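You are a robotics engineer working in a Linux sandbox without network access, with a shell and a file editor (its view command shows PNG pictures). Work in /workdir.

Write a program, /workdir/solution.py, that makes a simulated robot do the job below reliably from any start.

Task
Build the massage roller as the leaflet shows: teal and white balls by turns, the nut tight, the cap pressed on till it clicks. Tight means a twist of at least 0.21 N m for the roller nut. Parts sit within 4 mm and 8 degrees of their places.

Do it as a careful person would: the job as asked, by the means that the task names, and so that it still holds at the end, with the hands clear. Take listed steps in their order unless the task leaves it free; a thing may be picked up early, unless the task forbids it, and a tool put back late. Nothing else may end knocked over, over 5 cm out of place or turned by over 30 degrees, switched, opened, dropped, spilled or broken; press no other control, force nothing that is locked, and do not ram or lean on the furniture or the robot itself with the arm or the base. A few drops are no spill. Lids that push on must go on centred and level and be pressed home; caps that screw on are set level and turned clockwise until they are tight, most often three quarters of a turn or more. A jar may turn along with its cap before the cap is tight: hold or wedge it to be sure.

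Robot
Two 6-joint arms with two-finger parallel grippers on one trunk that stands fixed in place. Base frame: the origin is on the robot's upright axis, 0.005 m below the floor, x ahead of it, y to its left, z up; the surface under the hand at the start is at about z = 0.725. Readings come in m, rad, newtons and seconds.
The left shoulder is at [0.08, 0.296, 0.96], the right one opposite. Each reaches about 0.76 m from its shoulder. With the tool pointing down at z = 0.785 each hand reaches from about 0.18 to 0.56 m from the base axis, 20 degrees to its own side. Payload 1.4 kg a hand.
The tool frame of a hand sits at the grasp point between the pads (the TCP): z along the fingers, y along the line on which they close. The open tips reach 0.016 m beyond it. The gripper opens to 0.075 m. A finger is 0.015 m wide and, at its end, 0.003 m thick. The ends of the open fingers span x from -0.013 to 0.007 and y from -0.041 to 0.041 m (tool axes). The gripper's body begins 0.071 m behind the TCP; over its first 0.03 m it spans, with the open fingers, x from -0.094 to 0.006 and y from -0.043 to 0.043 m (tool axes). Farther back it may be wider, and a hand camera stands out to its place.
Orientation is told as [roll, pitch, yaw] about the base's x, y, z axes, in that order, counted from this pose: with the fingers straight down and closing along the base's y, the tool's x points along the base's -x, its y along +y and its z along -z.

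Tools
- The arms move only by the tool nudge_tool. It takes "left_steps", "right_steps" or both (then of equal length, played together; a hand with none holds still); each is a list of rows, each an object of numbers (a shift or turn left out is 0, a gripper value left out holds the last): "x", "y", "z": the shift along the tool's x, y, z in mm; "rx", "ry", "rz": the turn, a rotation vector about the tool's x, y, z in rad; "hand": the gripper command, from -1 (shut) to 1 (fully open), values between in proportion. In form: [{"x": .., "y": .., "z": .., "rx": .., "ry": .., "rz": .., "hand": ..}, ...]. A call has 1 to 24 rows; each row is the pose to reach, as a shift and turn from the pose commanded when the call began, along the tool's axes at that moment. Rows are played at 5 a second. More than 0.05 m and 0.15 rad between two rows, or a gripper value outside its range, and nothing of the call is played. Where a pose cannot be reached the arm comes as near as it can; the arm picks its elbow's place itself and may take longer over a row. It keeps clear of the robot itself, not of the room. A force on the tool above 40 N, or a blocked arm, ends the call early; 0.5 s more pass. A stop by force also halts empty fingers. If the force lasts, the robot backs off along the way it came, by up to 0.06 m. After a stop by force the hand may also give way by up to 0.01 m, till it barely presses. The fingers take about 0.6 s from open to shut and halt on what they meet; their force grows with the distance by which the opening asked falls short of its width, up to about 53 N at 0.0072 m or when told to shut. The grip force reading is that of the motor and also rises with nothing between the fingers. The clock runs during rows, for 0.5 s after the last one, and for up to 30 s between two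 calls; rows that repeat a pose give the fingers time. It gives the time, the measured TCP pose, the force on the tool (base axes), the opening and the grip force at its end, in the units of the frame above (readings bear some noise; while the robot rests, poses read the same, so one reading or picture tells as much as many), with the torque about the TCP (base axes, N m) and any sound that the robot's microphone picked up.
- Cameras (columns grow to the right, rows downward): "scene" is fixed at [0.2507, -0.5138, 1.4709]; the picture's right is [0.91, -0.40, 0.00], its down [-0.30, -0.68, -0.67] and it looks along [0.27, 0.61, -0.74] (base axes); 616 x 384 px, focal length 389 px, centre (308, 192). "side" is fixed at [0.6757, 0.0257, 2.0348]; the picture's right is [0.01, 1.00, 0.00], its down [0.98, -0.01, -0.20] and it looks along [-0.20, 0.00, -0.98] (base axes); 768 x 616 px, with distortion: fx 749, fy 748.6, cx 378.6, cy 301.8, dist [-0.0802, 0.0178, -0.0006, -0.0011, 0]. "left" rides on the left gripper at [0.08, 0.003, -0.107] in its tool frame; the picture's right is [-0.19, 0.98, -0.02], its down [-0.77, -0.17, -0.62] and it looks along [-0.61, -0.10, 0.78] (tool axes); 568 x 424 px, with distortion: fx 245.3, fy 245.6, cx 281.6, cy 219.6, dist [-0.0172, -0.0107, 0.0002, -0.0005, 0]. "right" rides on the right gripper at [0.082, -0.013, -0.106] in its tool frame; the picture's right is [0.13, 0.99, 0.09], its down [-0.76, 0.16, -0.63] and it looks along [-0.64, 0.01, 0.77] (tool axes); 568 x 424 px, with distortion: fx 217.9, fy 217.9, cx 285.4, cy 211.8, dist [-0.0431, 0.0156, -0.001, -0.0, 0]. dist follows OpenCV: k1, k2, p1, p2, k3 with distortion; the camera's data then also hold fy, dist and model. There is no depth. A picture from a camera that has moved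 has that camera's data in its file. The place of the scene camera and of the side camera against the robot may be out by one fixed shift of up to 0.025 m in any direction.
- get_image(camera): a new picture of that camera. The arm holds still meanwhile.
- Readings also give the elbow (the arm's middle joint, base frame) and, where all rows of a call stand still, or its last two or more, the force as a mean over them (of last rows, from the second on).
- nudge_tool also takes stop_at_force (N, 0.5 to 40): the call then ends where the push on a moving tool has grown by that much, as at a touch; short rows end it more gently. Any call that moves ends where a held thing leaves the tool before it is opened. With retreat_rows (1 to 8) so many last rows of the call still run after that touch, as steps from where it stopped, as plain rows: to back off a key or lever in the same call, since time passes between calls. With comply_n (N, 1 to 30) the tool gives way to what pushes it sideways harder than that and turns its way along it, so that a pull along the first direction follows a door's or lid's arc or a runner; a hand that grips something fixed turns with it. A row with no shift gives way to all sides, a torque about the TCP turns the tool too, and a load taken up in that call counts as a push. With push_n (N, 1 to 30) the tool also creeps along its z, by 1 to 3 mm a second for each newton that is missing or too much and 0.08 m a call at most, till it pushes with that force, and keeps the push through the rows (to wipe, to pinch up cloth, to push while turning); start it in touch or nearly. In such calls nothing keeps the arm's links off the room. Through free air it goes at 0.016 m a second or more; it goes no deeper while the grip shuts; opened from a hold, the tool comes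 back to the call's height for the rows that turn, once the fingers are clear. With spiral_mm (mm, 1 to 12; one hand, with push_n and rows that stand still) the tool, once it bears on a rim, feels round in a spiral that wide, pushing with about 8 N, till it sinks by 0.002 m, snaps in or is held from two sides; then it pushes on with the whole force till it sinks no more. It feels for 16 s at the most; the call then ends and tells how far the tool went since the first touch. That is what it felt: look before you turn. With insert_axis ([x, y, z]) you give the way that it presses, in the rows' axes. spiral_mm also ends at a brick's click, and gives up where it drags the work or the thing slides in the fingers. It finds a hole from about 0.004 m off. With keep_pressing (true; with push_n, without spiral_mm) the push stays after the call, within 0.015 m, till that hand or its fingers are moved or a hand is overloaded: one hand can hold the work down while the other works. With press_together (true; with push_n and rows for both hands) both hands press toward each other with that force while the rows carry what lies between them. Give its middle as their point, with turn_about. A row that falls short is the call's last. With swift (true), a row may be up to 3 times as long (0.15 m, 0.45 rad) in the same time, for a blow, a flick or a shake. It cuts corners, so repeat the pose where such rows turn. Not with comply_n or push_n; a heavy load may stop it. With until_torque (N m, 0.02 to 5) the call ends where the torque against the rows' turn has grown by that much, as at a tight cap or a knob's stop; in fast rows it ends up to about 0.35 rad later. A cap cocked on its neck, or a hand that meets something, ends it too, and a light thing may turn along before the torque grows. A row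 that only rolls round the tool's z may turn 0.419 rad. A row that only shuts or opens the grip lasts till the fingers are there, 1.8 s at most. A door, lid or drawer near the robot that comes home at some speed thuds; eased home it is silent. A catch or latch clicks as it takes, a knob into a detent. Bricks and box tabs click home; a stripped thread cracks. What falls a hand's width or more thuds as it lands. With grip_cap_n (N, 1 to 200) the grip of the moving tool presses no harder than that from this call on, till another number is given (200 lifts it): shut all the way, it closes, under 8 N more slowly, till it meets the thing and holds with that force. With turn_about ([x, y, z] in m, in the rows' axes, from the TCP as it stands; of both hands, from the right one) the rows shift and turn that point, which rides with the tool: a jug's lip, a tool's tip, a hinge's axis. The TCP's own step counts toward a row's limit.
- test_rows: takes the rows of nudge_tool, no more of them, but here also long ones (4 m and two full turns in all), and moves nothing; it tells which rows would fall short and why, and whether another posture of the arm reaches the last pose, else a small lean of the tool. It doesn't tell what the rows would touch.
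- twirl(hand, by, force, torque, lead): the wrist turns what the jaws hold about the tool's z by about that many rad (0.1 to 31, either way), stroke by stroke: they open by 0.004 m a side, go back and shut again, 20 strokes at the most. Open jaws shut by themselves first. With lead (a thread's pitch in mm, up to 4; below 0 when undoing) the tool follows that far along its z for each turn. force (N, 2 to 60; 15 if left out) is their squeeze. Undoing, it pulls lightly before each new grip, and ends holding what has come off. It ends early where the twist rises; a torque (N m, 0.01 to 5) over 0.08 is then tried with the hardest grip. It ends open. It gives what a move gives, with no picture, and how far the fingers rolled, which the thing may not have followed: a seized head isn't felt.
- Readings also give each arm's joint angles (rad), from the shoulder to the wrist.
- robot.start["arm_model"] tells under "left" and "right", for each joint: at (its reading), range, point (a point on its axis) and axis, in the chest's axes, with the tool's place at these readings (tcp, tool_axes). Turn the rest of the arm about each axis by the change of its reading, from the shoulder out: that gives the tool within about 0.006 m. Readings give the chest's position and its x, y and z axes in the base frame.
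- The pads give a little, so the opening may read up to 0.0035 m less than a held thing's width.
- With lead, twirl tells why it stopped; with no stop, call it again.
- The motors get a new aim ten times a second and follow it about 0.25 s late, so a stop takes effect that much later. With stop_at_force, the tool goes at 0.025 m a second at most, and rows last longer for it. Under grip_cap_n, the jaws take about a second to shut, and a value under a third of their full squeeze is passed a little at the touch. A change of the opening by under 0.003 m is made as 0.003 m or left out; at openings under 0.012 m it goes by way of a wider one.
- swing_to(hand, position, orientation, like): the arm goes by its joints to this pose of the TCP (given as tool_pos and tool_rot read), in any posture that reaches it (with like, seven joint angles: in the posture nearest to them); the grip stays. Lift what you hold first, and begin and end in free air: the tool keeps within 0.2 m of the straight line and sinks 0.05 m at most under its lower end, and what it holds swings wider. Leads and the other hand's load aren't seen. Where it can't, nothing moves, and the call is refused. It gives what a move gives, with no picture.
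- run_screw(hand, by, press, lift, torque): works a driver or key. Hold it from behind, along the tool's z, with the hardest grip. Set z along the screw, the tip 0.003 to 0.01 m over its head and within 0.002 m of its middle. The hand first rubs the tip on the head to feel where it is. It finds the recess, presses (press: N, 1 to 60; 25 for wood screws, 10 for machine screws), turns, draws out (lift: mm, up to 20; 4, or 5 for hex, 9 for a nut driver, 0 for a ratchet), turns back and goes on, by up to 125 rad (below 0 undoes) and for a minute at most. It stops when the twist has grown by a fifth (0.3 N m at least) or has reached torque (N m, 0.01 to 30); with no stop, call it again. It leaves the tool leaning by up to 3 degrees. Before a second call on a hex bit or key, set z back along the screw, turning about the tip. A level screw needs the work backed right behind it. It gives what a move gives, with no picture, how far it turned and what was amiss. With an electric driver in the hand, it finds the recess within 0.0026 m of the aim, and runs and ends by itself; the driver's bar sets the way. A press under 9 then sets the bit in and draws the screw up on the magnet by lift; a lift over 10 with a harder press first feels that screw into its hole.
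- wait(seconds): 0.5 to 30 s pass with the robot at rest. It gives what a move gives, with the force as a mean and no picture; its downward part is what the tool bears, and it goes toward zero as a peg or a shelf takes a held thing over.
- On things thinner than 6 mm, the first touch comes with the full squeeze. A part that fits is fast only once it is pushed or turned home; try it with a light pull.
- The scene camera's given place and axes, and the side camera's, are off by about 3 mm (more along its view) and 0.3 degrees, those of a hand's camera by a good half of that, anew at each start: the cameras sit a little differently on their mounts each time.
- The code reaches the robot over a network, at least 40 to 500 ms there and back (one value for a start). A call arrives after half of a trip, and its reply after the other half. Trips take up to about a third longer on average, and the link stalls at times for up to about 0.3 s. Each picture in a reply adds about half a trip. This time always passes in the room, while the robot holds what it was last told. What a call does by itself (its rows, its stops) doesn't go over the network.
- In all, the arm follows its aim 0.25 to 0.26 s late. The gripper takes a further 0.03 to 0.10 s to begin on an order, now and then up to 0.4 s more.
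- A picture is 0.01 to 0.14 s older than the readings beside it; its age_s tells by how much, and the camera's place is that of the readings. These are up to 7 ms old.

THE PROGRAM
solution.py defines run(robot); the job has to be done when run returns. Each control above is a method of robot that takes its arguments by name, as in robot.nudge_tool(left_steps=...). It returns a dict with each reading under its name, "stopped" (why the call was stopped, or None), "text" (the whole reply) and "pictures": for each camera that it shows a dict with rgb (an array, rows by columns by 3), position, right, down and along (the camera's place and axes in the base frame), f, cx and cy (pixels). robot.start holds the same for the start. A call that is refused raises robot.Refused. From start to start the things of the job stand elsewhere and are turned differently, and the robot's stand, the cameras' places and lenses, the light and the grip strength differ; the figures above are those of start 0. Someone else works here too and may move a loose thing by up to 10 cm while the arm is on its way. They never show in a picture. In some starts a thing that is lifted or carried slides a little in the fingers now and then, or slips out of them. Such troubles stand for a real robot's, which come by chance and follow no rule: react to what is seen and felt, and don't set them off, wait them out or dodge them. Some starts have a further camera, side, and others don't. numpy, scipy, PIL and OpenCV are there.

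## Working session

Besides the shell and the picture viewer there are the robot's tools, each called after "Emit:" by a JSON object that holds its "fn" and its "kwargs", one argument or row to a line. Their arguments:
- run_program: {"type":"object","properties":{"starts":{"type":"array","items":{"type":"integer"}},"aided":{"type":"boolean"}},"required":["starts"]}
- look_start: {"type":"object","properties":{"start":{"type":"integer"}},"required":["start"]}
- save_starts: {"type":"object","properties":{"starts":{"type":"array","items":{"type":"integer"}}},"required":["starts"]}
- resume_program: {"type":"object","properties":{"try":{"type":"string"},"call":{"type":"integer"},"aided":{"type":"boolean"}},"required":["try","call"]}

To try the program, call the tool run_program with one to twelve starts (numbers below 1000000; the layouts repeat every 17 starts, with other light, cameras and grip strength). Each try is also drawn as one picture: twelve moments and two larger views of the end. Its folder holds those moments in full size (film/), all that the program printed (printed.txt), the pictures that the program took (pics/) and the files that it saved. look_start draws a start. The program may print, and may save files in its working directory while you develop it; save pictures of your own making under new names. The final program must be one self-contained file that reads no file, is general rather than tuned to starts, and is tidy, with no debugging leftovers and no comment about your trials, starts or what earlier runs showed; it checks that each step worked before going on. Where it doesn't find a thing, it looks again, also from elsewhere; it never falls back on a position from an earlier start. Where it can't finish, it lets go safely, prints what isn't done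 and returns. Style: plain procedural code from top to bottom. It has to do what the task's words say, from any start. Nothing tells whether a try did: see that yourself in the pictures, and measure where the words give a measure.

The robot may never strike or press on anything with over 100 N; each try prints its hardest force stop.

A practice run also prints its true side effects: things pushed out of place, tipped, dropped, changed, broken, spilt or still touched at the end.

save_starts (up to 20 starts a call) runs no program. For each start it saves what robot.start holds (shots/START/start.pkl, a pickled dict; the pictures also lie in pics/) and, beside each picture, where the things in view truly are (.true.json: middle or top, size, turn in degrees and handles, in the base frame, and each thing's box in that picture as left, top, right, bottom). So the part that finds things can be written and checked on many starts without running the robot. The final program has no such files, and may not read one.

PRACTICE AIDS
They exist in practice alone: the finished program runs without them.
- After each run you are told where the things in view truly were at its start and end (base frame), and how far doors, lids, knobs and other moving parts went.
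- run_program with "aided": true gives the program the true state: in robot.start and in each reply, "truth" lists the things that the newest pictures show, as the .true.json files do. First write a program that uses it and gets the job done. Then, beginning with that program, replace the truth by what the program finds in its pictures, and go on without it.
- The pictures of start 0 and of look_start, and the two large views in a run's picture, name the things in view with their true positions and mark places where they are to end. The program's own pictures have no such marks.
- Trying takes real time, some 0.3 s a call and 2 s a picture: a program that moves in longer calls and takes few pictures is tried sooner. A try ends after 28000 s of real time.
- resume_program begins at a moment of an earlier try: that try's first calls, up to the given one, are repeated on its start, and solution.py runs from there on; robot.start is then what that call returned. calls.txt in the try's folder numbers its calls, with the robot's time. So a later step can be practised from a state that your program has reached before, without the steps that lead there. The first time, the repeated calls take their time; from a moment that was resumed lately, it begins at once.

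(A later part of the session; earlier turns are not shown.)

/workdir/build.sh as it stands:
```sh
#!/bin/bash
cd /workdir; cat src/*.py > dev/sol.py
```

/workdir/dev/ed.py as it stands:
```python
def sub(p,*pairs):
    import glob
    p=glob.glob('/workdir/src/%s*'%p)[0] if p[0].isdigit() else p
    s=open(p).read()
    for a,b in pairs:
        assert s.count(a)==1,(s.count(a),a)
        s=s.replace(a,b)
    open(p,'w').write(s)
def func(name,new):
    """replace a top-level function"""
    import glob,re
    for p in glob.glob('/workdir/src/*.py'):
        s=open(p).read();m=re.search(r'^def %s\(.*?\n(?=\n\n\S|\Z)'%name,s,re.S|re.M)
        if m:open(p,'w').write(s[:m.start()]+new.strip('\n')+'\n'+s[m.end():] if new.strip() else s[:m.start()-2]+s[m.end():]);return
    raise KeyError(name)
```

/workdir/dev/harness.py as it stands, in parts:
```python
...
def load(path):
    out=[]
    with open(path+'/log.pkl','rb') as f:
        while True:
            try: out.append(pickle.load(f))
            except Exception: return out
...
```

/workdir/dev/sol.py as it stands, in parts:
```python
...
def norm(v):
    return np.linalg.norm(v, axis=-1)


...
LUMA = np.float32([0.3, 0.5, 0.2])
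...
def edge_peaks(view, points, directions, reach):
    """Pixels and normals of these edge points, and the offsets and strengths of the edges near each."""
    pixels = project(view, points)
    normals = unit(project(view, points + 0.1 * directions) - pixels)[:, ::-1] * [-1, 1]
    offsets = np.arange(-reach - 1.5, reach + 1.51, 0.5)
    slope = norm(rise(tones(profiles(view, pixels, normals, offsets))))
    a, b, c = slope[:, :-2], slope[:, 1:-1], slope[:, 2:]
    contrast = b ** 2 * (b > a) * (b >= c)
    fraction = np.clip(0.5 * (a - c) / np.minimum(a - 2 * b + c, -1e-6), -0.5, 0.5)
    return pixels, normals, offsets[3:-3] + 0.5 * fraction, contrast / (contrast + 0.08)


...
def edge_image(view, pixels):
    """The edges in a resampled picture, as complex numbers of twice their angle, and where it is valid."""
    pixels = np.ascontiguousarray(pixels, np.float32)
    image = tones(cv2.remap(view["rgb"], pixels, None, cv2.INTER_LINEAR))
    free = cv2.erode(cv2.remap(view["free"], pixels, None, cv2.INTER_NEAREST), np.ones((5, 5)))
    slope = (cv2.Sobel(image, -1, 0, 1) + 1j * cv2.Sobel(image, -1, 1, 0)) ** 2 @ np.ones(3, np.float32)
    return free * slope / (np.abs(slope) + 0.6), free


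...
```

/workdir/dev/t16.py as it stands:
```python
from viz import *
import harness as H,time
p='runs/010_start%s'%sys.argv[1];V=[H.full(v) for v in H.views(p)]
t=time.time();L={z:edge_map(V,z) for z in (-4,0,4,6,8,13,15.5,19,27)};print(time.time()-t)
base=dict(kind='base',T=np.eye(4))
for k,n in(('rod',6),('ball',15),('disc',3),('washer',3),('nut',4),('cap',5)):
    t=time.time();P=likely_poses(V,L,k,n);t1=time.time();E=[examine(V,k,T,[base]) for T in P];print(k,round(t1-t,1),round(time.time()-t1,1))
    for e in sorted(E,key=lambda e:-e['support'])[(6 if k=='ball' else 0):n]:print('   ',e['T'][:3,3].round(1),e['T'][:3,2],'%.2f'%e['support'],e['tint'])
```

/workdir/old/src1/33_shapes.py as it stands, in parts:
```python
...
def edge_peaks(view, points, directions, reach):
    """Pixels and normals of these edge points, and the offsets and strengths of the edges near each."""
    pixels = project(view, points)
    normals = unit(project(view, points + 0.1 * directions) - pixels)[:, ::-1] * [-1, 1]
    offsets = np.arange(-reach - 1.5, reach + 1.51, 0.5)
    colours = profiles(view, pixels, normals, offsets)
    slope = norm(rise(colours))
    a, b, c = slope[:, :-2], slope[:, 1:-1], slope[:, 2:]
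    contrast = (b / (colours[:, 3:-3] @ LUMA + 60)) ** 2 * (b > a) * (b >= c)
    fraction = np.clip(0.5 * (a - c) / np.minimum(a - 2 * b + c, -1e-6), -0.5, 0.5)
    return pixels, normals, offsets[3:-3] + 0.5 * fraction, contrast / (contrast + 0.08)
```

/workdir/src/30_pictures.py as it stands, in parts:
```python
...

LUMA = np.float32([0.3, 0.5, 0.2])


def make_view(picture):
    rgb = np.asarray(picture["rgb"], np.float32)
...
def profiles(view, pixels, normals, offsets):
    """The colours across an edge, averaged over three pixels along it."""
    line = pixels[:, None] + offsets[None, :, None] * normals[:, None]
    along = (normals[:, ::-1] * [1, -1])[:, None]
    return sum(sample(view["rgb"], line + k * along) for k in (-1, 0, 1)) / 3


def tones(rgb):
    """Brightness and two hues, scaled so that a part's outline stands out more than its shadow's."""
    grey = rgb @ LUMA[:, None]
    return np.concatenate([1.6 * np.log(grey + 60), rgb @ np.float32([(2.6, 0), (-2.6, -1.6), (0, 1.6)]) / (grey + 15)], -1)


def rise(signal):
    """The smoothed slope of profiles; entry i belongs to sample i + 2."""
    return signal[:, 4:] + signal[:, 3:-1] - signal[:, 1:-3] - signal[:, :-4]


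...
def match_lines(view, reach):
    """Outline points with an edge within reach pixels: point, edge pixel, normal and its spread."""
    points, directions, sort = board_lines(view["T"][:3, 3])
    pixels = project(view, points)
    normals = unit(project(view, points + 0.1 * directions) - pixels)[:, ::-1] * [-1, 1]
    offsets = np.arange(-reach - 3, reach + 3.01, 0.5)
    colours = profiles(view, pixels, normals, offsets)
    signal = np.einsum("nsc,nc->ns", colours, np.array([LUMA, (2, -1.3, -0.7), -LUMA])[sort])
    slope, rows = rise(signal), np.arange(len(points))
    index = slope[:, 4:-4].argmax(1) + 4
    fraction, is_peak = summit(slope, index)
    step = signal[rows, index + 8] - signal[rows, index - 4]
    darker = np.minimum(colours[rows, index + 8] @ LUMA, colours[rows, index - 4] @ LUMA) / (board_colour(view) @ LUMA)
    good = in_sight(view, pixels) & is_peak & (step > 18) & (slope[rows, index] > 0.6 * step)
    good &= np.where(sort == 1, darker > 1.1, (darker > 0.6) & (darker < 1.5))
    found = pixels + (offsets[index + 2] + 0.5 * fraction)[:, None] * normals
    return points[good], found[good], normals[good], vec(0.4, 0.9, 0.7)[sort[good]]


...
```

View /workdir/start0/pics/000_scene.png

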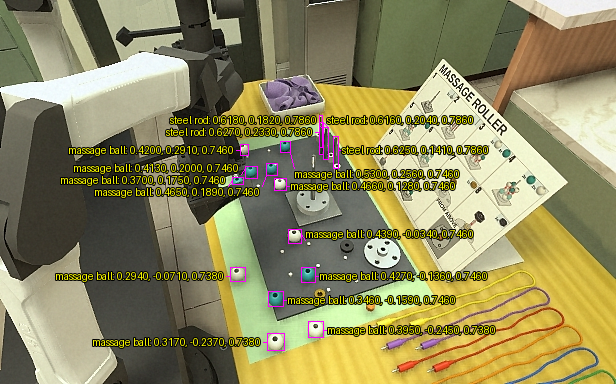

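View /workdir/start0/pics/000_side.png

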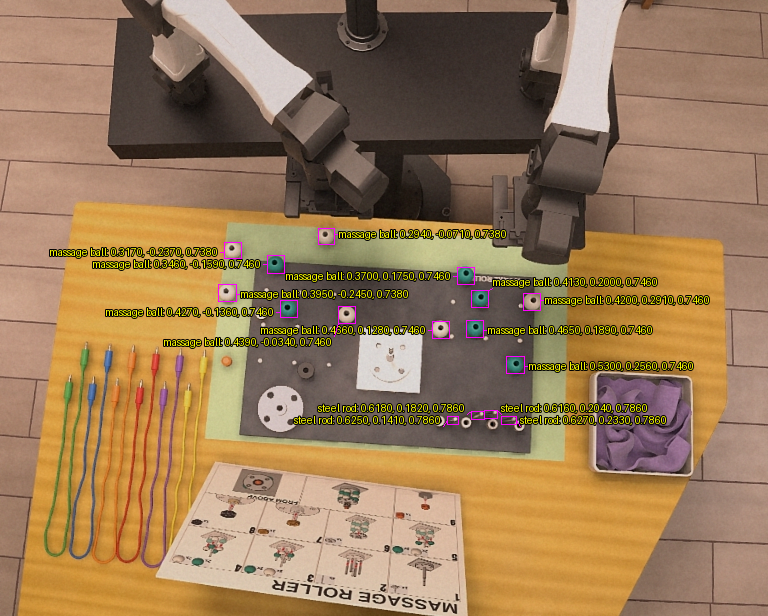

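```bash
cd /workdir && ls runs runs/010_start3 runs/010_start3/pics v | head -120; cat runs/010_start3/dev.txt; cat shots/0/pics/*scene*.true.json | head -60; python3 - <<'E'
import pickle
s=pickle.load(open('shots/0/start.pkl','rb'));print(s.keys());print(s['text']);print(s['arm_model']['left'])
E
```

```text
runs:
002_start0
003_start0
004_start0
005_start0
005_start1
005_start2
006_start0
007_start0
008_start2
009_start2
010_start10
010_start12
010_start3
010_start5

runs/010_start3:
calls.txt
dev.txt
film
film.png
log.pkl
pics
printed.txt
solution.py

runs/010_start3/pics:
000_left.json
000_left.png
000_right.json
000_right.png
000_scene.json
000_scene.png
000_side.json
000_side.png
005_left.json
005_left.png
008_right.json
008_right.png
012_left.json
012_left.png
014_left.json
014_left.png
017_left.json
017_left.png
019_left.json
019_left.png
022_left.json
022_left.png
024_left.json
024_left.png
027_left.json
027_left.png
029_right.json
029_right.png
032_right.json
032_right.png
034_right.json
034_right.png
037_right.json
037_right.png
039_right.json
039_right.png
042_right.json
042_right.png
044_right.json
044_right.png
045_scene.json
045_scene.png

v:
a.png
b.png
c.png
m_left.png
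m_right.png
[1 3] REPLY nudge_tool left joints allow a turn about the tool's z of: [1.92, -2.269]
[2 6] REPLY nudge_tool right joints allow a turn about the tool's z of: [2.269, -1.92]
[3 8] REPLY nudge_tool left joints allow a turn about the tool's z of: [2.094, -2.094]
[5 11] REPLY nudge_tool right joints allow a turn about the tool's z of: [2.269, -1.92]
[6 11] True
[7 16] REPLY nudge_tool right joints allow a turn about the tool's z of: [2.967, -1.222]
[8 18] REPLY nudge_tool left joints allow a turn about the tool's z of: [1.222, -2.967]
[10 23] REPLY nudge_tool left joints allow a turn about the tool's z of: [2.443, -1.745]
[12 27] REPLY nudge_tool left joints allow a turn about the tool's z of: [3.316, -0.873]
[14 32] REPLY nudge_tool left joints allow a turn about the tool's z of: [2.793, -1.396]
[16 36] REPLY nudge_tool left joints allow a turn about the tool's z of: [2.269, -2.094]
[18 40] REPLY nudge_tool left joints allow a turn about the tool's z of: [1.222, -2.967]
[20 44] REPLY nudge_tool left joints allow a turn about the tool's z of: [1.222, -3.142]
[22 47] REPLY nudge_tool right joints allow a turn about the tool's z of: [2.967, -1.222]
[24 52] REPLY nudge_tool right joints allow a turn about the tool's z of: [1.745, -2.443]
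[26 56] REPLY nudge_tool right joints allow a turn about the tool's z of: [0.873, -3.316]
[28 61] REPLY nudge_tool right joints allow a turn about the tool's z of: [1.396, -2.793]
[30 65] REPLY nudge_tool right joints allow a turn about the tool's z of: [2.094, -2.269]
[32 69] REPLY nudge_tool right joints allow a turn about the tool's z of: [2.967, -1.396]
[34 72] REPLY nudge_tool right joints allow a turn about the tool's z of: [2.967, -1.222]
[36 72] no view look_from_above
[36 72] [np.float64(345.0), np.float64(245.0), np.float64(265.0), np.float64(422.0), np.float64(327.0), np.float64(374.0), np.float64(331.0), np.float64(361.0), np.float64(305.0), np.float64(356.0), np.float64(409.0), np.float64(342.0), np.float64(339.0), np.float64(342.0)]
[36 72] [[10.02 18.13 19.69 15.86 15.6  10.65]
 [ 5.12 18.72 13.48  9.6  12.08  6.47]] [22.43 12.84  7.96] [  4.01 -17.5  -81.02] [-49.58   5.1    7.32  50.28 -10.98  30.53   0.    -0.12   2.56   1.07   0.37   0.02   2.42   0.51   0.69   1.13   2.23   0.17]
[36 72] [[ 8.56 14.1  21.08 13.13  8.32 12.59]
 [ 5.78 20.6  11.91 10.06 10.89 11.12]] [  6.15 -14.29  -7.66] [  0.87 -12.79  19.3 ] [ -0.32   3.82 -13.86  -3.43 -16.86  17.45   0.     0.51   1.47   6.11   1.13  -0.01   2.51   0.1   -0.8   -0.07   2.81   0.44]
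[36 72] MARK  cpu 8
{"time_s": 0.0, "things": [{"name": "steel rod", "centre": [0.627, 0.233, 0.786], "size": [0.008, 0.008, 0.106], "yaw": -47.0, "tilt": 0, "foot_top_z": [0.733, 0.839], "box": [319, 115, 322, 147]}, {"name": "steel rod", "centre": [0.616, 0.204, 0.786], "size": [0.008, 0.008, 0.106], "yaw": 6.0, "tilt": 0, "foot_top_z": [0.733, 0.839], "box": [319, 122, 323, 154]}, {"name": "steel rod", "centre": [0.618, 0.182, 0.786], "size": [0.008, 0.008, 0.106], "yaw": -72.0, "tilt": 0, "foot_top_z": [0.733, 0.839], "box": [323, 127, 328, 159]}, {"name": "steel rod", "centre": [0.625, 0.141, 0.786], "size": [0.008, 0.008, 0.106], "yaw": 33.0, "tilt": 0, "foot_top_z": [0.733, 0.839], "box": [333, 136, 338, 168]}, {"name": "massage ball", "centre": [0.53, 0.256, 0.746], "size": [0.031, 0.031, 0.027], "yaw": -128.0, "tilt": 0, "foot_top_z": [0.733, 0.76], "box": [280, 141, 290, 152]}, {"name": "massage ball", "centre": [0.395, -0.245, 0.738], "size": [0.031, 0.031, 0.027], "yaw": -163.0, "tilt": 0, "foot_top_z": [0.725, 0.752], "box": [308, 321, 323, 337]}, {"name": "massage ball", "centre": [0.465, 0.189, 0.746], "size": [0.031, 0.031, 0.027], "yaw": 178.0, "tilt": 0, "foot_top_z": [0.733, 0.76], "box": [266, 163, 277, 175]}, {"name": "massage ball", "centre": [0.466, 0.128, 0.746], "size": [0.031, 0.031, 0.027], "yaw": 57.0, "tilt": 0, "foot_top_z": [0.733, 0.76], "box": [274, 178, 286, 190]}, {"name": "massage ball", "centre": [0.439, -0.034, 0.746], "size": [0.031, 0.031, 0.027], "yaw": -116.0, "tilt": 0, "foot_top_z": [0.733, 0.76], "box": [288, 229, 301, 243]}, {"name": "massage ball", "centre": [0.427, -0.136, 0.746], "size": [0.031, 0.031, 0.027], "yaw": -137.0, "tilt": 0, "foot_top_z": [0.733, 0.76], "box": [301, 267, 315, 282]}, {"name": "massage ball", "centre":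 [0.317, -0.237, 0.738], "size": [0.031, 0.031, 0.027], "yaw": -96.0, "tilt": 0, "foot_top_z": [0.725, 0.752], "box": [267, 333, 284, 350]}, {"name": "massage ball", "centre": [0.346, -0.159, 0.746], "size": [0.031, 0.031, 0.027], "yaw": 92.0, "tilt": 0, "foot_top_z": [0.733, 0.76], "box": [268, 291, 283, 306]}, {"name": "massage ball", "centre": [0.413, 0.2, 0.746], "size": [0.031, 0.031, 0.027], "yaw": 36.0, "tilt": 0, "foot_top_z": [0.733, 0.76], "box": [245, 166, 257, 178]}, {"name": "massage ball", "centre": [0.42, 0.291, 0.746], "size": [0.031, 0.031, 0.027], "yaw": -131.0, "tilt": 0, "foot_top_z": [0.733, 0.76], "box": [240, 144, 248, 155]}, {"name": "massage ball", "centre": [0.37, 0.175, 0.746], "size": [0.031, 0.031, 0.027], "yaw": -58.0, "tilt": 0, "foot_top_z": [0.733, 0.76], "box": [232, 177, 243, 184]}, {"name": "massage ball", "centre": [0.294, -0.071, 0.738], "size": [0.031, 0.031, 0.027], "yaw": 49.0, "tilt": 0, "foot_top_z": [0.725, 0.752], "box": [230, 267, 245, 281]}]}dict_keys(['stopped', 'text', 'time_s', 'left_tool_pos', 'left_tool_rot', 'left_force', 'left_moment', 'left_finger_gap', 'left_gripper_force', 'left_joint angles', 'left_elbow', 'right_tool_pos', 'right_tool_rot', 'right_force', 'right_moment', 'right_finger_gap', 'right_gripper_force', 'right_joint angles', 'right_elbow', 'chest position', 'chest axes', 'pictures', 'arm_model'])
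time_s: 0.0
left_tool_pos: [0.3127, 0.2422, 0.9972]
left_tool_rot: [0.002, -0.002, -0.005]
left_force: [-0.7, 1.1, 0.3]
left_moment: [0.01, 0.0, -0.01]
left_finger_gap: 0.075
left_gripper_force: 0.1
left_joint angles: [0.194, 0.113, 0.0, 1.635, 1.391, 1.574, 0.19]
left_elbow: [0.1089, 0.2902, 1.222]
right_tool_pos: [0.2679, -0.0519, 0.9586]
right_tool_rot: [-0.014, -0.007, 0.012]
right_force: [-0.5, -0.5, -1.8]
right_moment: [0.01, -0.01, 0.0]
right_finger_gap: 0.075
right_gripper_force: 0.0
right_joint angles: [0.785, 0.319, 0.0, 1.536, 1.29, 1.585, 0.773]
right_elbow: [0.1331, -0.2271, 1.211]
chest position: [0.0, -0.0002, 0.96]
chest axes: [[1.0, -0.0004, 0.0], [0.0004, 1.0, 0.0], [0.0, 0.0, 1.0]]
{'at': [0.19426, 0.11397, 0.0, 1.63607, 1.39033, 1.57359, 0.18989], 'range': [[-2.58309, 3.01942], [-1.53589, 2.05949], [0.0, 0.0], [0.03491, 3.05433], [-1.53589, 1.53589], [0.03491, 3.10669], [-2.05949, 2.05949]], 'point': [[0.06, 0.3, -0.0409], [0.0796, 0.2961, 0.0], [0.0796, 0.2961, 0.0], [0.1091, 0.2903, 0.2623], [0.3561, 0.2417, 0.2776], [0.395, 0.2341, 0.2037], [0.3563, 0.2418, 0.1683]], 'axis': [[0.0, 0.0, -1.0], [0.193, 0.9812, 0.0], [0.0, 0.0, 0.0], [0.193, 0.9812, 0.0], [0.193, 0.9812, 0.0], [0.9812, -0.193, 0.0013], [-0.0018, -0.0026, 1.0]], 'slides': [False, False, False, False, False, False, False], 'tcp': [0.3125, 0.2424, 0.0373], 'tool_axes': [[-1.0, 0.0042, -0.0018], [0.0042, 1.0, 0.0026], [0.0018, 0.0026, -1.0]]}
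```

```bash
cd /workdir && cat mont.py && python3 - <<'E'
import cv2,numpy as np
F=['runs/010_start3/pics/%s.png'%n for n in('012_left','014_left','027_right','029_right')]
I=[cv2.imread(f) for f in F]
cv2.imwrite('v/a.png',np.vstack([np.hstack(I[:2]),np.hstack(I[2:])]))
E
```

```text
import sys,cv2,numpy as np
def mont(ims,cols,o,s=1.0):
    ims=[cv2.resize(i,None,fx=s,fy=s,interpolation=cv2.INTER_CUBIC if s>1 else cv2.INTER_AREA) for i in ims]
    h=max(i.shape[0] for i in ims);w=max(i.shape[1] for i in ims)
    rows=(len(ims)+cols-1)//cols
    M=np.zeros((rows*h,cols*w,3),np.uint8)
    for k,i in enumerate(ims):
        M[k//cols*h:k//cols*h+i.shape[0],k%cols*w:k%cols*w+i.shape[1]]=i
    cv2.imwrite(o,M)
if __name__=='__main__':
    mont([cv2.imread(f) for f in sys.argv[4:]],int(sys.argv[2]),sys.argv[1],float(sys.argv[3]))[ WARN:0@0.024] global loadsave.cpp:275 findDecoder imread_('runs/010_start3/pics/027_right.png'): can't open/read file: check file path/integrity
Traceback (most recent call last):
  File "<stdin>", line 4, in <module>
ValueError: all the input arrays must have same number of dimensions, but the array at index 0 has 1 dimension(s) and the array at index 1 has 3 dimension(s)
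```

View /workdir/v/a.png

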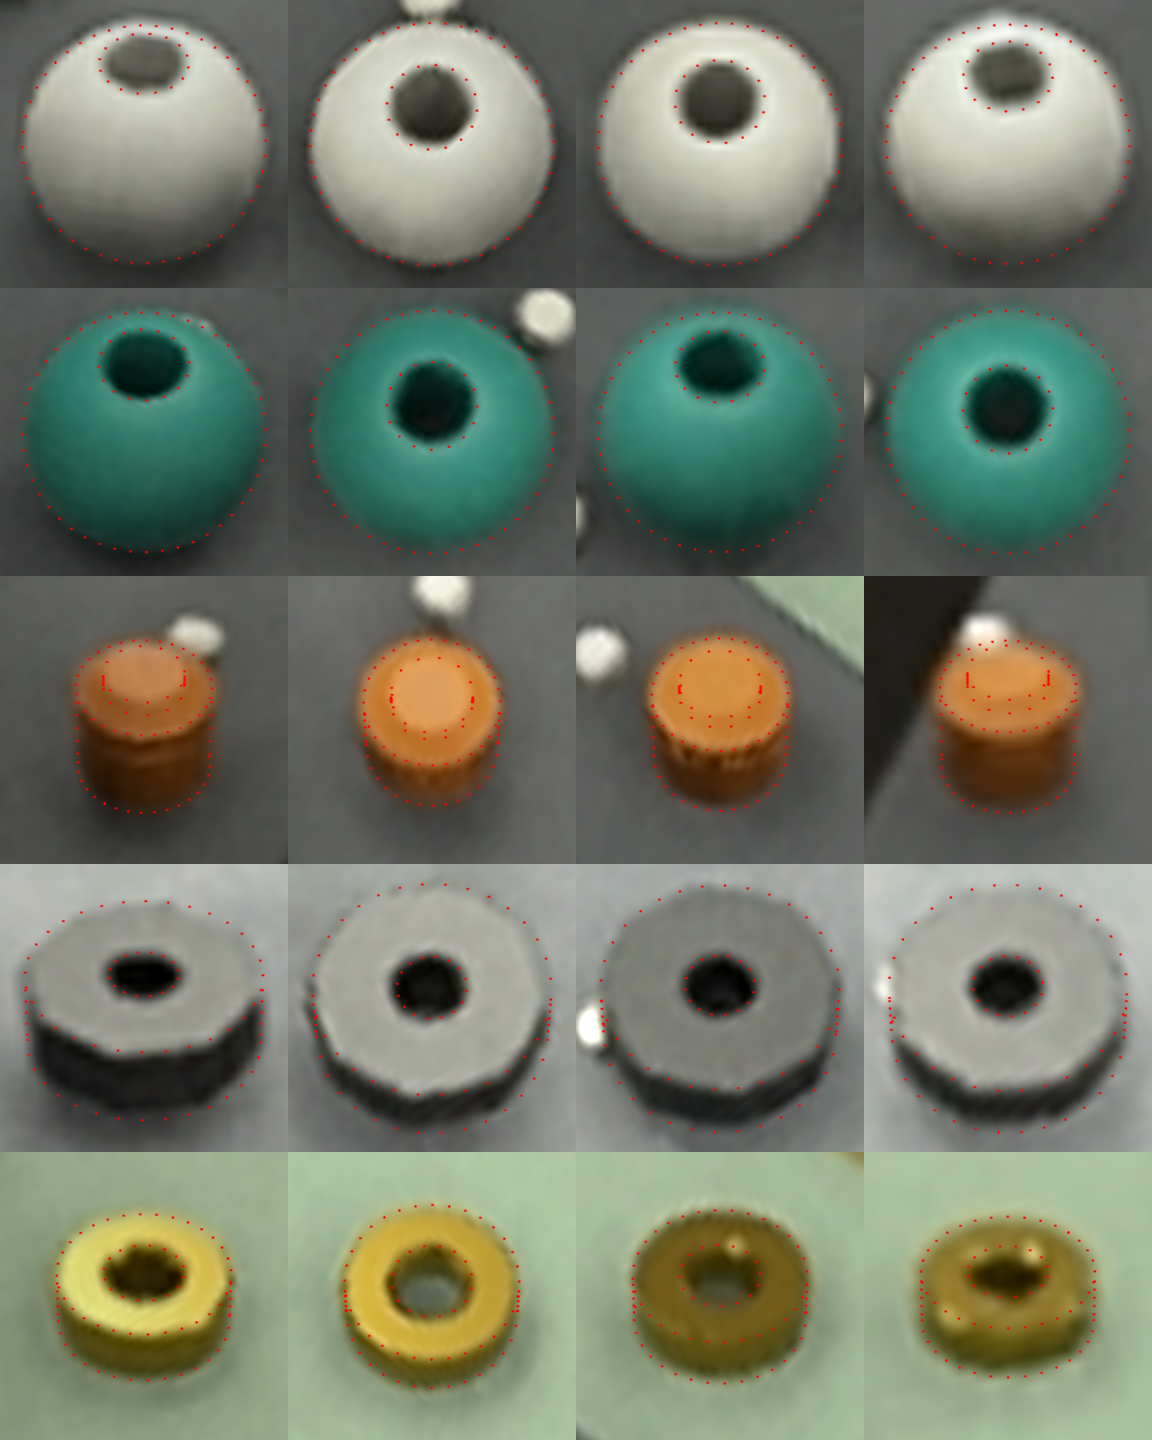

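```bash
cd /workdir && cat dev/t8.py && python3 - <<'E'
import sys;sys.path.insert(0,'dev')
from ed import *
func('tones','')
sub('30',('LUMA = np.float32([0.3, 0.5, 0.2])\n','''LUMA = np.float32([0.3, 0.5, 0.2])
# Brightness and two hues, scaled so that a part's outline stands out more than its shadow's.
TONES = np.float32([1.6 * LUMA, (4, -4, 0), (0, -2.5, 2.5)]).T
'''))
sub('33',('''    slope = norm(rise(tones(profiles(view, pixels, normals, offsets))))
''','''    colours = profiles(view, pixels, normals, offsets)
    slope = norm(rise(colours @ TONES))
'''),('contrast = b ** 2 * (b > a) * (b >= c)','contrast = (b / (colours[:, 3:-3] @ LUMA + 60)) ** 2 * (b > a) * (b >= c)'))
sub('35',('''    image = tones(cv2.remap(view["rgb"], pixels, None, cv2.INTER_LINEAR))
''','''    image = cv2.remap(view["rgb"] @ TONES, pixels, None, cv2.INTER_LINEAR)
'''),('(np.abs(slope) + 0.6), free','(np.abs(slope) + 0.24 * (image[..., 0] + 96) ** 2), free'))
E
./build.sh; cd dev; python3 t8.py 2>&1 | tail -30; python3 - <<'E'
import pickle,numpy as np
B=pickle.load(open('/workdir/dev/B.pkl','rb'))
for k,T in (B.items() if isinstance(B,dict) else enumerate(B)):
    p=T[:3,3];print(k,p.round(),np.hypot(p[0]-60,p[1]-300).round(),np.hypot(p[0]-60,p[1]+300).round())
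E
```

```text
from viz import *
import harness as H
def fit(V,name,f,x,n=8):
    x=vec(*x);sh,T=f(x);W=nearest_views(V,T[:3,3]+8*UP,n)
    for sig in (2,1.5,1,1,.7,.7):
        H=np.eye(len(x))*.05;b=np.zeros(len(x))
        for v in W:
            e=v['T'][:3,3];P,D=edges(*f(x),e);ok=~hides(*f(x),P,e,-.2)&in_sight(v,project(v,P))
            if not ok.any():continue
            px,N,off,st=edge_peaks(v,P[ok],D[ok],5)
            w=st*np.exp(-.5*(off/sig)**2);k=w.argmax(1);r=np.arange(len(k));w=w[r,k];o=off[r,k]
            _,J=slopes(lambda y:(project(v,edges(*f(y),e)[0][ok])*N).sum(1),x,np.full(len(x),1e-3))
            H+=J.T@(J*w[:,None]);b+=J.T@(w*o)
        x=x+np.linalg.solve(H,b)
    print(name,x)
I=np.eye(3)
D={5:dict(nut=(-1.7,-154),washer=(-12.5,-229.5,0),cap=(31.8,-204.1,0),balls=[(-70.7,-134.7,0),(-133,-155,0),(-202,-56.7,-8)],rod=(110.3,69.9)),
   12:dict(nut=(30.4,-155.1),washer=(17,-301.3,-8),cap=(3.2,-208.5,0),balls=[(-151.9,98.1,0),(-137.5,227.5,0),(-214.5,-126,-8)]),
   10:dict(nut=(16.2,-177.5),washer=(-3.7,-128.7,0),cap=(30,-290,-8),balls=[(-63.7,175,0),(-83.7,-173.7,0),(-202.5,-112.5,-8)]),
   3:dict(nut=(6.2,-176.2),washer=(30,-278.7,-8),cap=(-3.7,-227.5,0),balls=[(-66.2,-150,0),(-125,-182.5,0),(-216.2,273.7,-8)])}
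for k,d in D.items():
    V=[H.full(v) for v in H.views('runs/010_start%d'%k)]
    fit(V,'nut r low top hole',lambda x:(dict(solids=[(x[2],x[3],x[4])],holes=[(0,0,x[4],x[5])]),pose(I,(x[0],x[1],0))),(*d['nut'],14.7,4,15.5,4.3))
    x,y,z=d['washer'];fit(V,'washer r top hole',lambda x:(dict(solids=[(x[2],0,x[3])],holes=[(0,0,x[3],x[4])]),pose(I,(x[0],x[1],z))),(x,y,11,8,5))
    x,y,z=d['cap'];fit(V,'cap r low top',lambda x:(dict(solids=[(x[2],x[3],x[4])],holes=[]),pose(I,(x[0],x[1],z))),(x,y,8.3,.5,15))
    for x,y,z in d['balls']:fit(V,'ball z r c top hole',lambda x:(dict(sphere=(x[3]/x[4])**2,solids=[(x[3],-x[5],x[5])],holes=[(0,0,x[5],x[6])]),pose(I,x[:3]+z*UP)),(x,y,13.7,15.2,14.5,13.5,5.4))
    if 'rod' in d:fit(V,'rod r low top',lambda x:(dict(solids=[(x[2],x[3],x[4])],holes=[]),pose(I,(x[0],x[1],0))),(*d['rod'],4,0,106))
Traceback (most recent call last):
  File "/workdir/dev/t8.py", line 22, in <module>
    V=[H.full(v) for v in H.views('runs/010_start%d'%k)]
                          ~~~~~~~^^^^^^^^^^^^^^^^^^^^^^
  File "/workdir/dev/harness.py", line 50, in views
    L=load(path);N=[n for t,n,x in L if t=='call' and x[0]=='get_image'];F=sorted(glob.glob(path+'/pics/*.png'),key=lambda f:int(os.path.basename(f).split('_')[0]))
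  File "/workdir/dev/harness.py", line 42, in load
    with open(path+'/log.pkl','rb') as f:
         ~~~~^^^^^^^^^^^^^^^^^^^^^^
FileNotFoundError: [Errno 2] No such file or directory: 'runs/010_start5/log.pkl'
0 [510.  42. 741.] 519.0 565.0
1 [537. -50. 725.] 591.0 538.0
2 [545.  -5. 730.] 573.0 568.0
3 [ 499. -119.  728.] 607.0 475.0
4 [561. -99. 723.] 641.0 540.0
5 [453. -68. 727.] 538.0 457.0
6 [468.   2. 728.] 506.0 508.0
7 [491.  -9. 740.] 531.0 520.0
8 [462. -11. 739.] 508.0 495.0
9 [524. 131. 730.] 494.0 633.0
10 [459. -20. 722.] 511.0 488.0
11 [500. -49. 737.] 561.0 506.0
12 [519.  49. 731.] 523.0 577.0
13 [476. -36. 726.] 534.0 493.0
14 [482.  18. 729.] 507.0 529.0
15 [507.  18. 729.] 528.0 549.0
16 [466. 122. 721.] 444.0 586.0
```

```bash
cd /workdir && python3 dev/t8.py 2>&1 | tail -30; python3 dev/t16.py 12
```

```text
nut r low top hole [  -1.76 -153.98   14.71    6.56   15.47    3.75]
washer r top hole [ -12.47 -229.52   10.65    8.06    4.16]
cap r low top [  31.91 -204.15    8.57    2.99   14.04]
ball z r c top hole [ -70.79 -134.91   15.43   14.34   14.43   12.03    4.18]
ball z r c top hole [-134.05 -154.57   14.59   14.97   15.05   12.78    4.33]
ball z r c top hole [-201.6   -56.91   14.65   14.57   15.42   12.55    4.33]
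rod r low top [110.13  69.82   3.47   3.14 106.29]
nut r low top hole [  30.34 -155.09   14.7     6.38   15.54    3.77]
washer r top hole [  17.21 -301.3    10.31    7.81    3.89]
cap r low top [   3.13 -208.48    8.62    2.64   13.77]
ball z r c top hole [-151.79   98.06   14.6    14.47   14.95   12.49    4.37]
ball z r c top hole [-137.65  227.68   14.35   14.92   14.21   12.92    4.55]
ball z r c top hole [-214.71 -125.01   13.88   14.64   14.89   12.7     4.1 ]
nut r low top hole [  16.22 -177.91   14.64    6.28   15.37    4.16]
washer r top hole [  -3.54 -128.56   10.46    8.15    4.45]
cap r low top [  30.22 -290.33    8.37    1.49   13.4 ]
ball z r c top hole [-64.2  174.93  14.54  14.86  15.01  12.69   4.35]
ball z r c top hole [ -84.28 -173.35   14.88   14.46   14.79   12.38    4.51]
ball z r c top hole [-202.74 -112.21   14.06   14.71   15.01   13.24    4.67]
nut r low top hole [   7.01 -176.8    14.67    6.24   15.39    4.21]
washer r top hole [  30.34 -279.35   10.62    7.72    4.55]
cap r low top [  -5.02 -227.34    8.37    1.59   13.75]
ball z r c top hole [ -66.33 -150.11   14.67   14.77   15.19   12.93    4.64]
ball z r c top hole [-124.67 -182.33   14.87   14.58   14.24   12.82    4.66]
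ball z r c top hole [-216.33  273.32   13.75   14.43   14.83   13.36    4.34]
1.4781997203826904
rod 7.4 0.5
    [-161.7  196.8   -4.7] [0.01 1.   0.  ] 0.63 [-0.09  0.    0.04]
    [-161.7  177.9   -5.1] [0. 1. 0.] 0.62 [-0.15  0.    0.03]
    [-161.6  184.9   -5. ] [0. 1. 0.] 0.61 [-0.08  0.01  0.04]
    [ 90.3 218.4  53.1] [0. 0. 1.] 0.60 [-0.05  0.09  0.22]
    [ 80.7 190.6  53.7] [0. 0. 1.] 0.60 [-0.12  0.05  0.12]
    [86.1 87.4 53.3] [0. 0. 1.] 0.60 [-0.05  0.09  0.11]
ball 0.1 1.2
    [-79.2 -73.5  14.8] [-0.06  0.03  1.  ] 0.63 [-0.03 -0.98  0.12]
    [ -50.8 -180.6   15.2] [-0.06  0.03  1.  ] 0.61 [0.64 0.03 0.04]
    [-158.7 -104.7   14.5] [0. 0. 1.] 0.59 [-0.   -0.97  0.13]
    [  30.1 -155.    10.8] [0.98 0.19 0.05] 0.50 [-0.32  0.03  0.02]
    [ -33.9 -287.1    6.3] [0. 0. 1.] 0.46 [0.63 0.03 0.07]
    [-215.1 -125.1    5.7] [0. 0. 1.] 0.40 [0.7  0.02 0.04]
    [-190.9 -273.8    6.1] [0. 0. 1.] 0.39 [0.68 0.03 0.05]
    [-190.3  -27.4    6. ] [0.55 0.25 0.8 ] 0.24 [ 0.74 -0.04  0.  ]
    [  -7.3 -206.8   15.1] [-0.14  0.99  0.09] 0.21 [0.02 0.25 0.22]
disc 1.7 0.3
    [-182.3  -23.7   11.6] [-0.14 -0.    0.99] 0.65 [ 0.78 -0.03  0.  ]
    [-182.3  -23.7   11.6] [-0.14 -0.    0.99] 0.65 [ 0.78 -0.03  0.  ]
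    [-182.3  -23.7   11.6] [-0.14 -0.    0.99] 0.65 [ 0.78 -0.03  0.  ]
washer 0.0 0.1
    [  17.  -301.3   -3.7] [0. 0. 1.] 0.61 [0.14 0.22 0.68]
    [   6.9 -209.5    5.3] [0. 0. 1.] 0.36 [0.15 0.38 0.48]
    [-61.2 105.8   3.7] [0. 0. 1.] 0.32 [-0.02 -0.87  0.11]
nut 0.1 0.2
    [-151.7   98.    11.4] [0. 0. 1.] 0.52 [ 0.02 -0.98  0.12]
    [-158.3 -105.2   10.8] [0. 0. 1.] 0.46 [ 0.04 -0.97  0.13]
    [-69.7 106.3  11.6] [0. 0. 1.] 0.45 [-0.01 -0.97  0.12]
    [-67.5 152.   11.5] [0. 0. 1.] 0.43 [-0.03 -0.93  0.12]
cap 1.8 0.2
    [   2.9 -208.4    6.9] [ 0. -0. -1.] 0.59 [-0.03  0.51  0.63]
    [   3.1 -208.4    8.7] [0. 0. 1.] 0.55 [0.15 0.46 0.6 ]
    [   3.9 -208.2    8.3] [1.   0.02 0.  ] 0.42 [0.17 0.49 0.61]
    [-66.2 100.9   8.6] [ 0. -0. -1.] 0.29 [-0.11 -0.91  0.11]
    [-59.5 151.5   7.2] [-0. -0. -1.] 0.28 [-0.11 -0.89  0.11]
```

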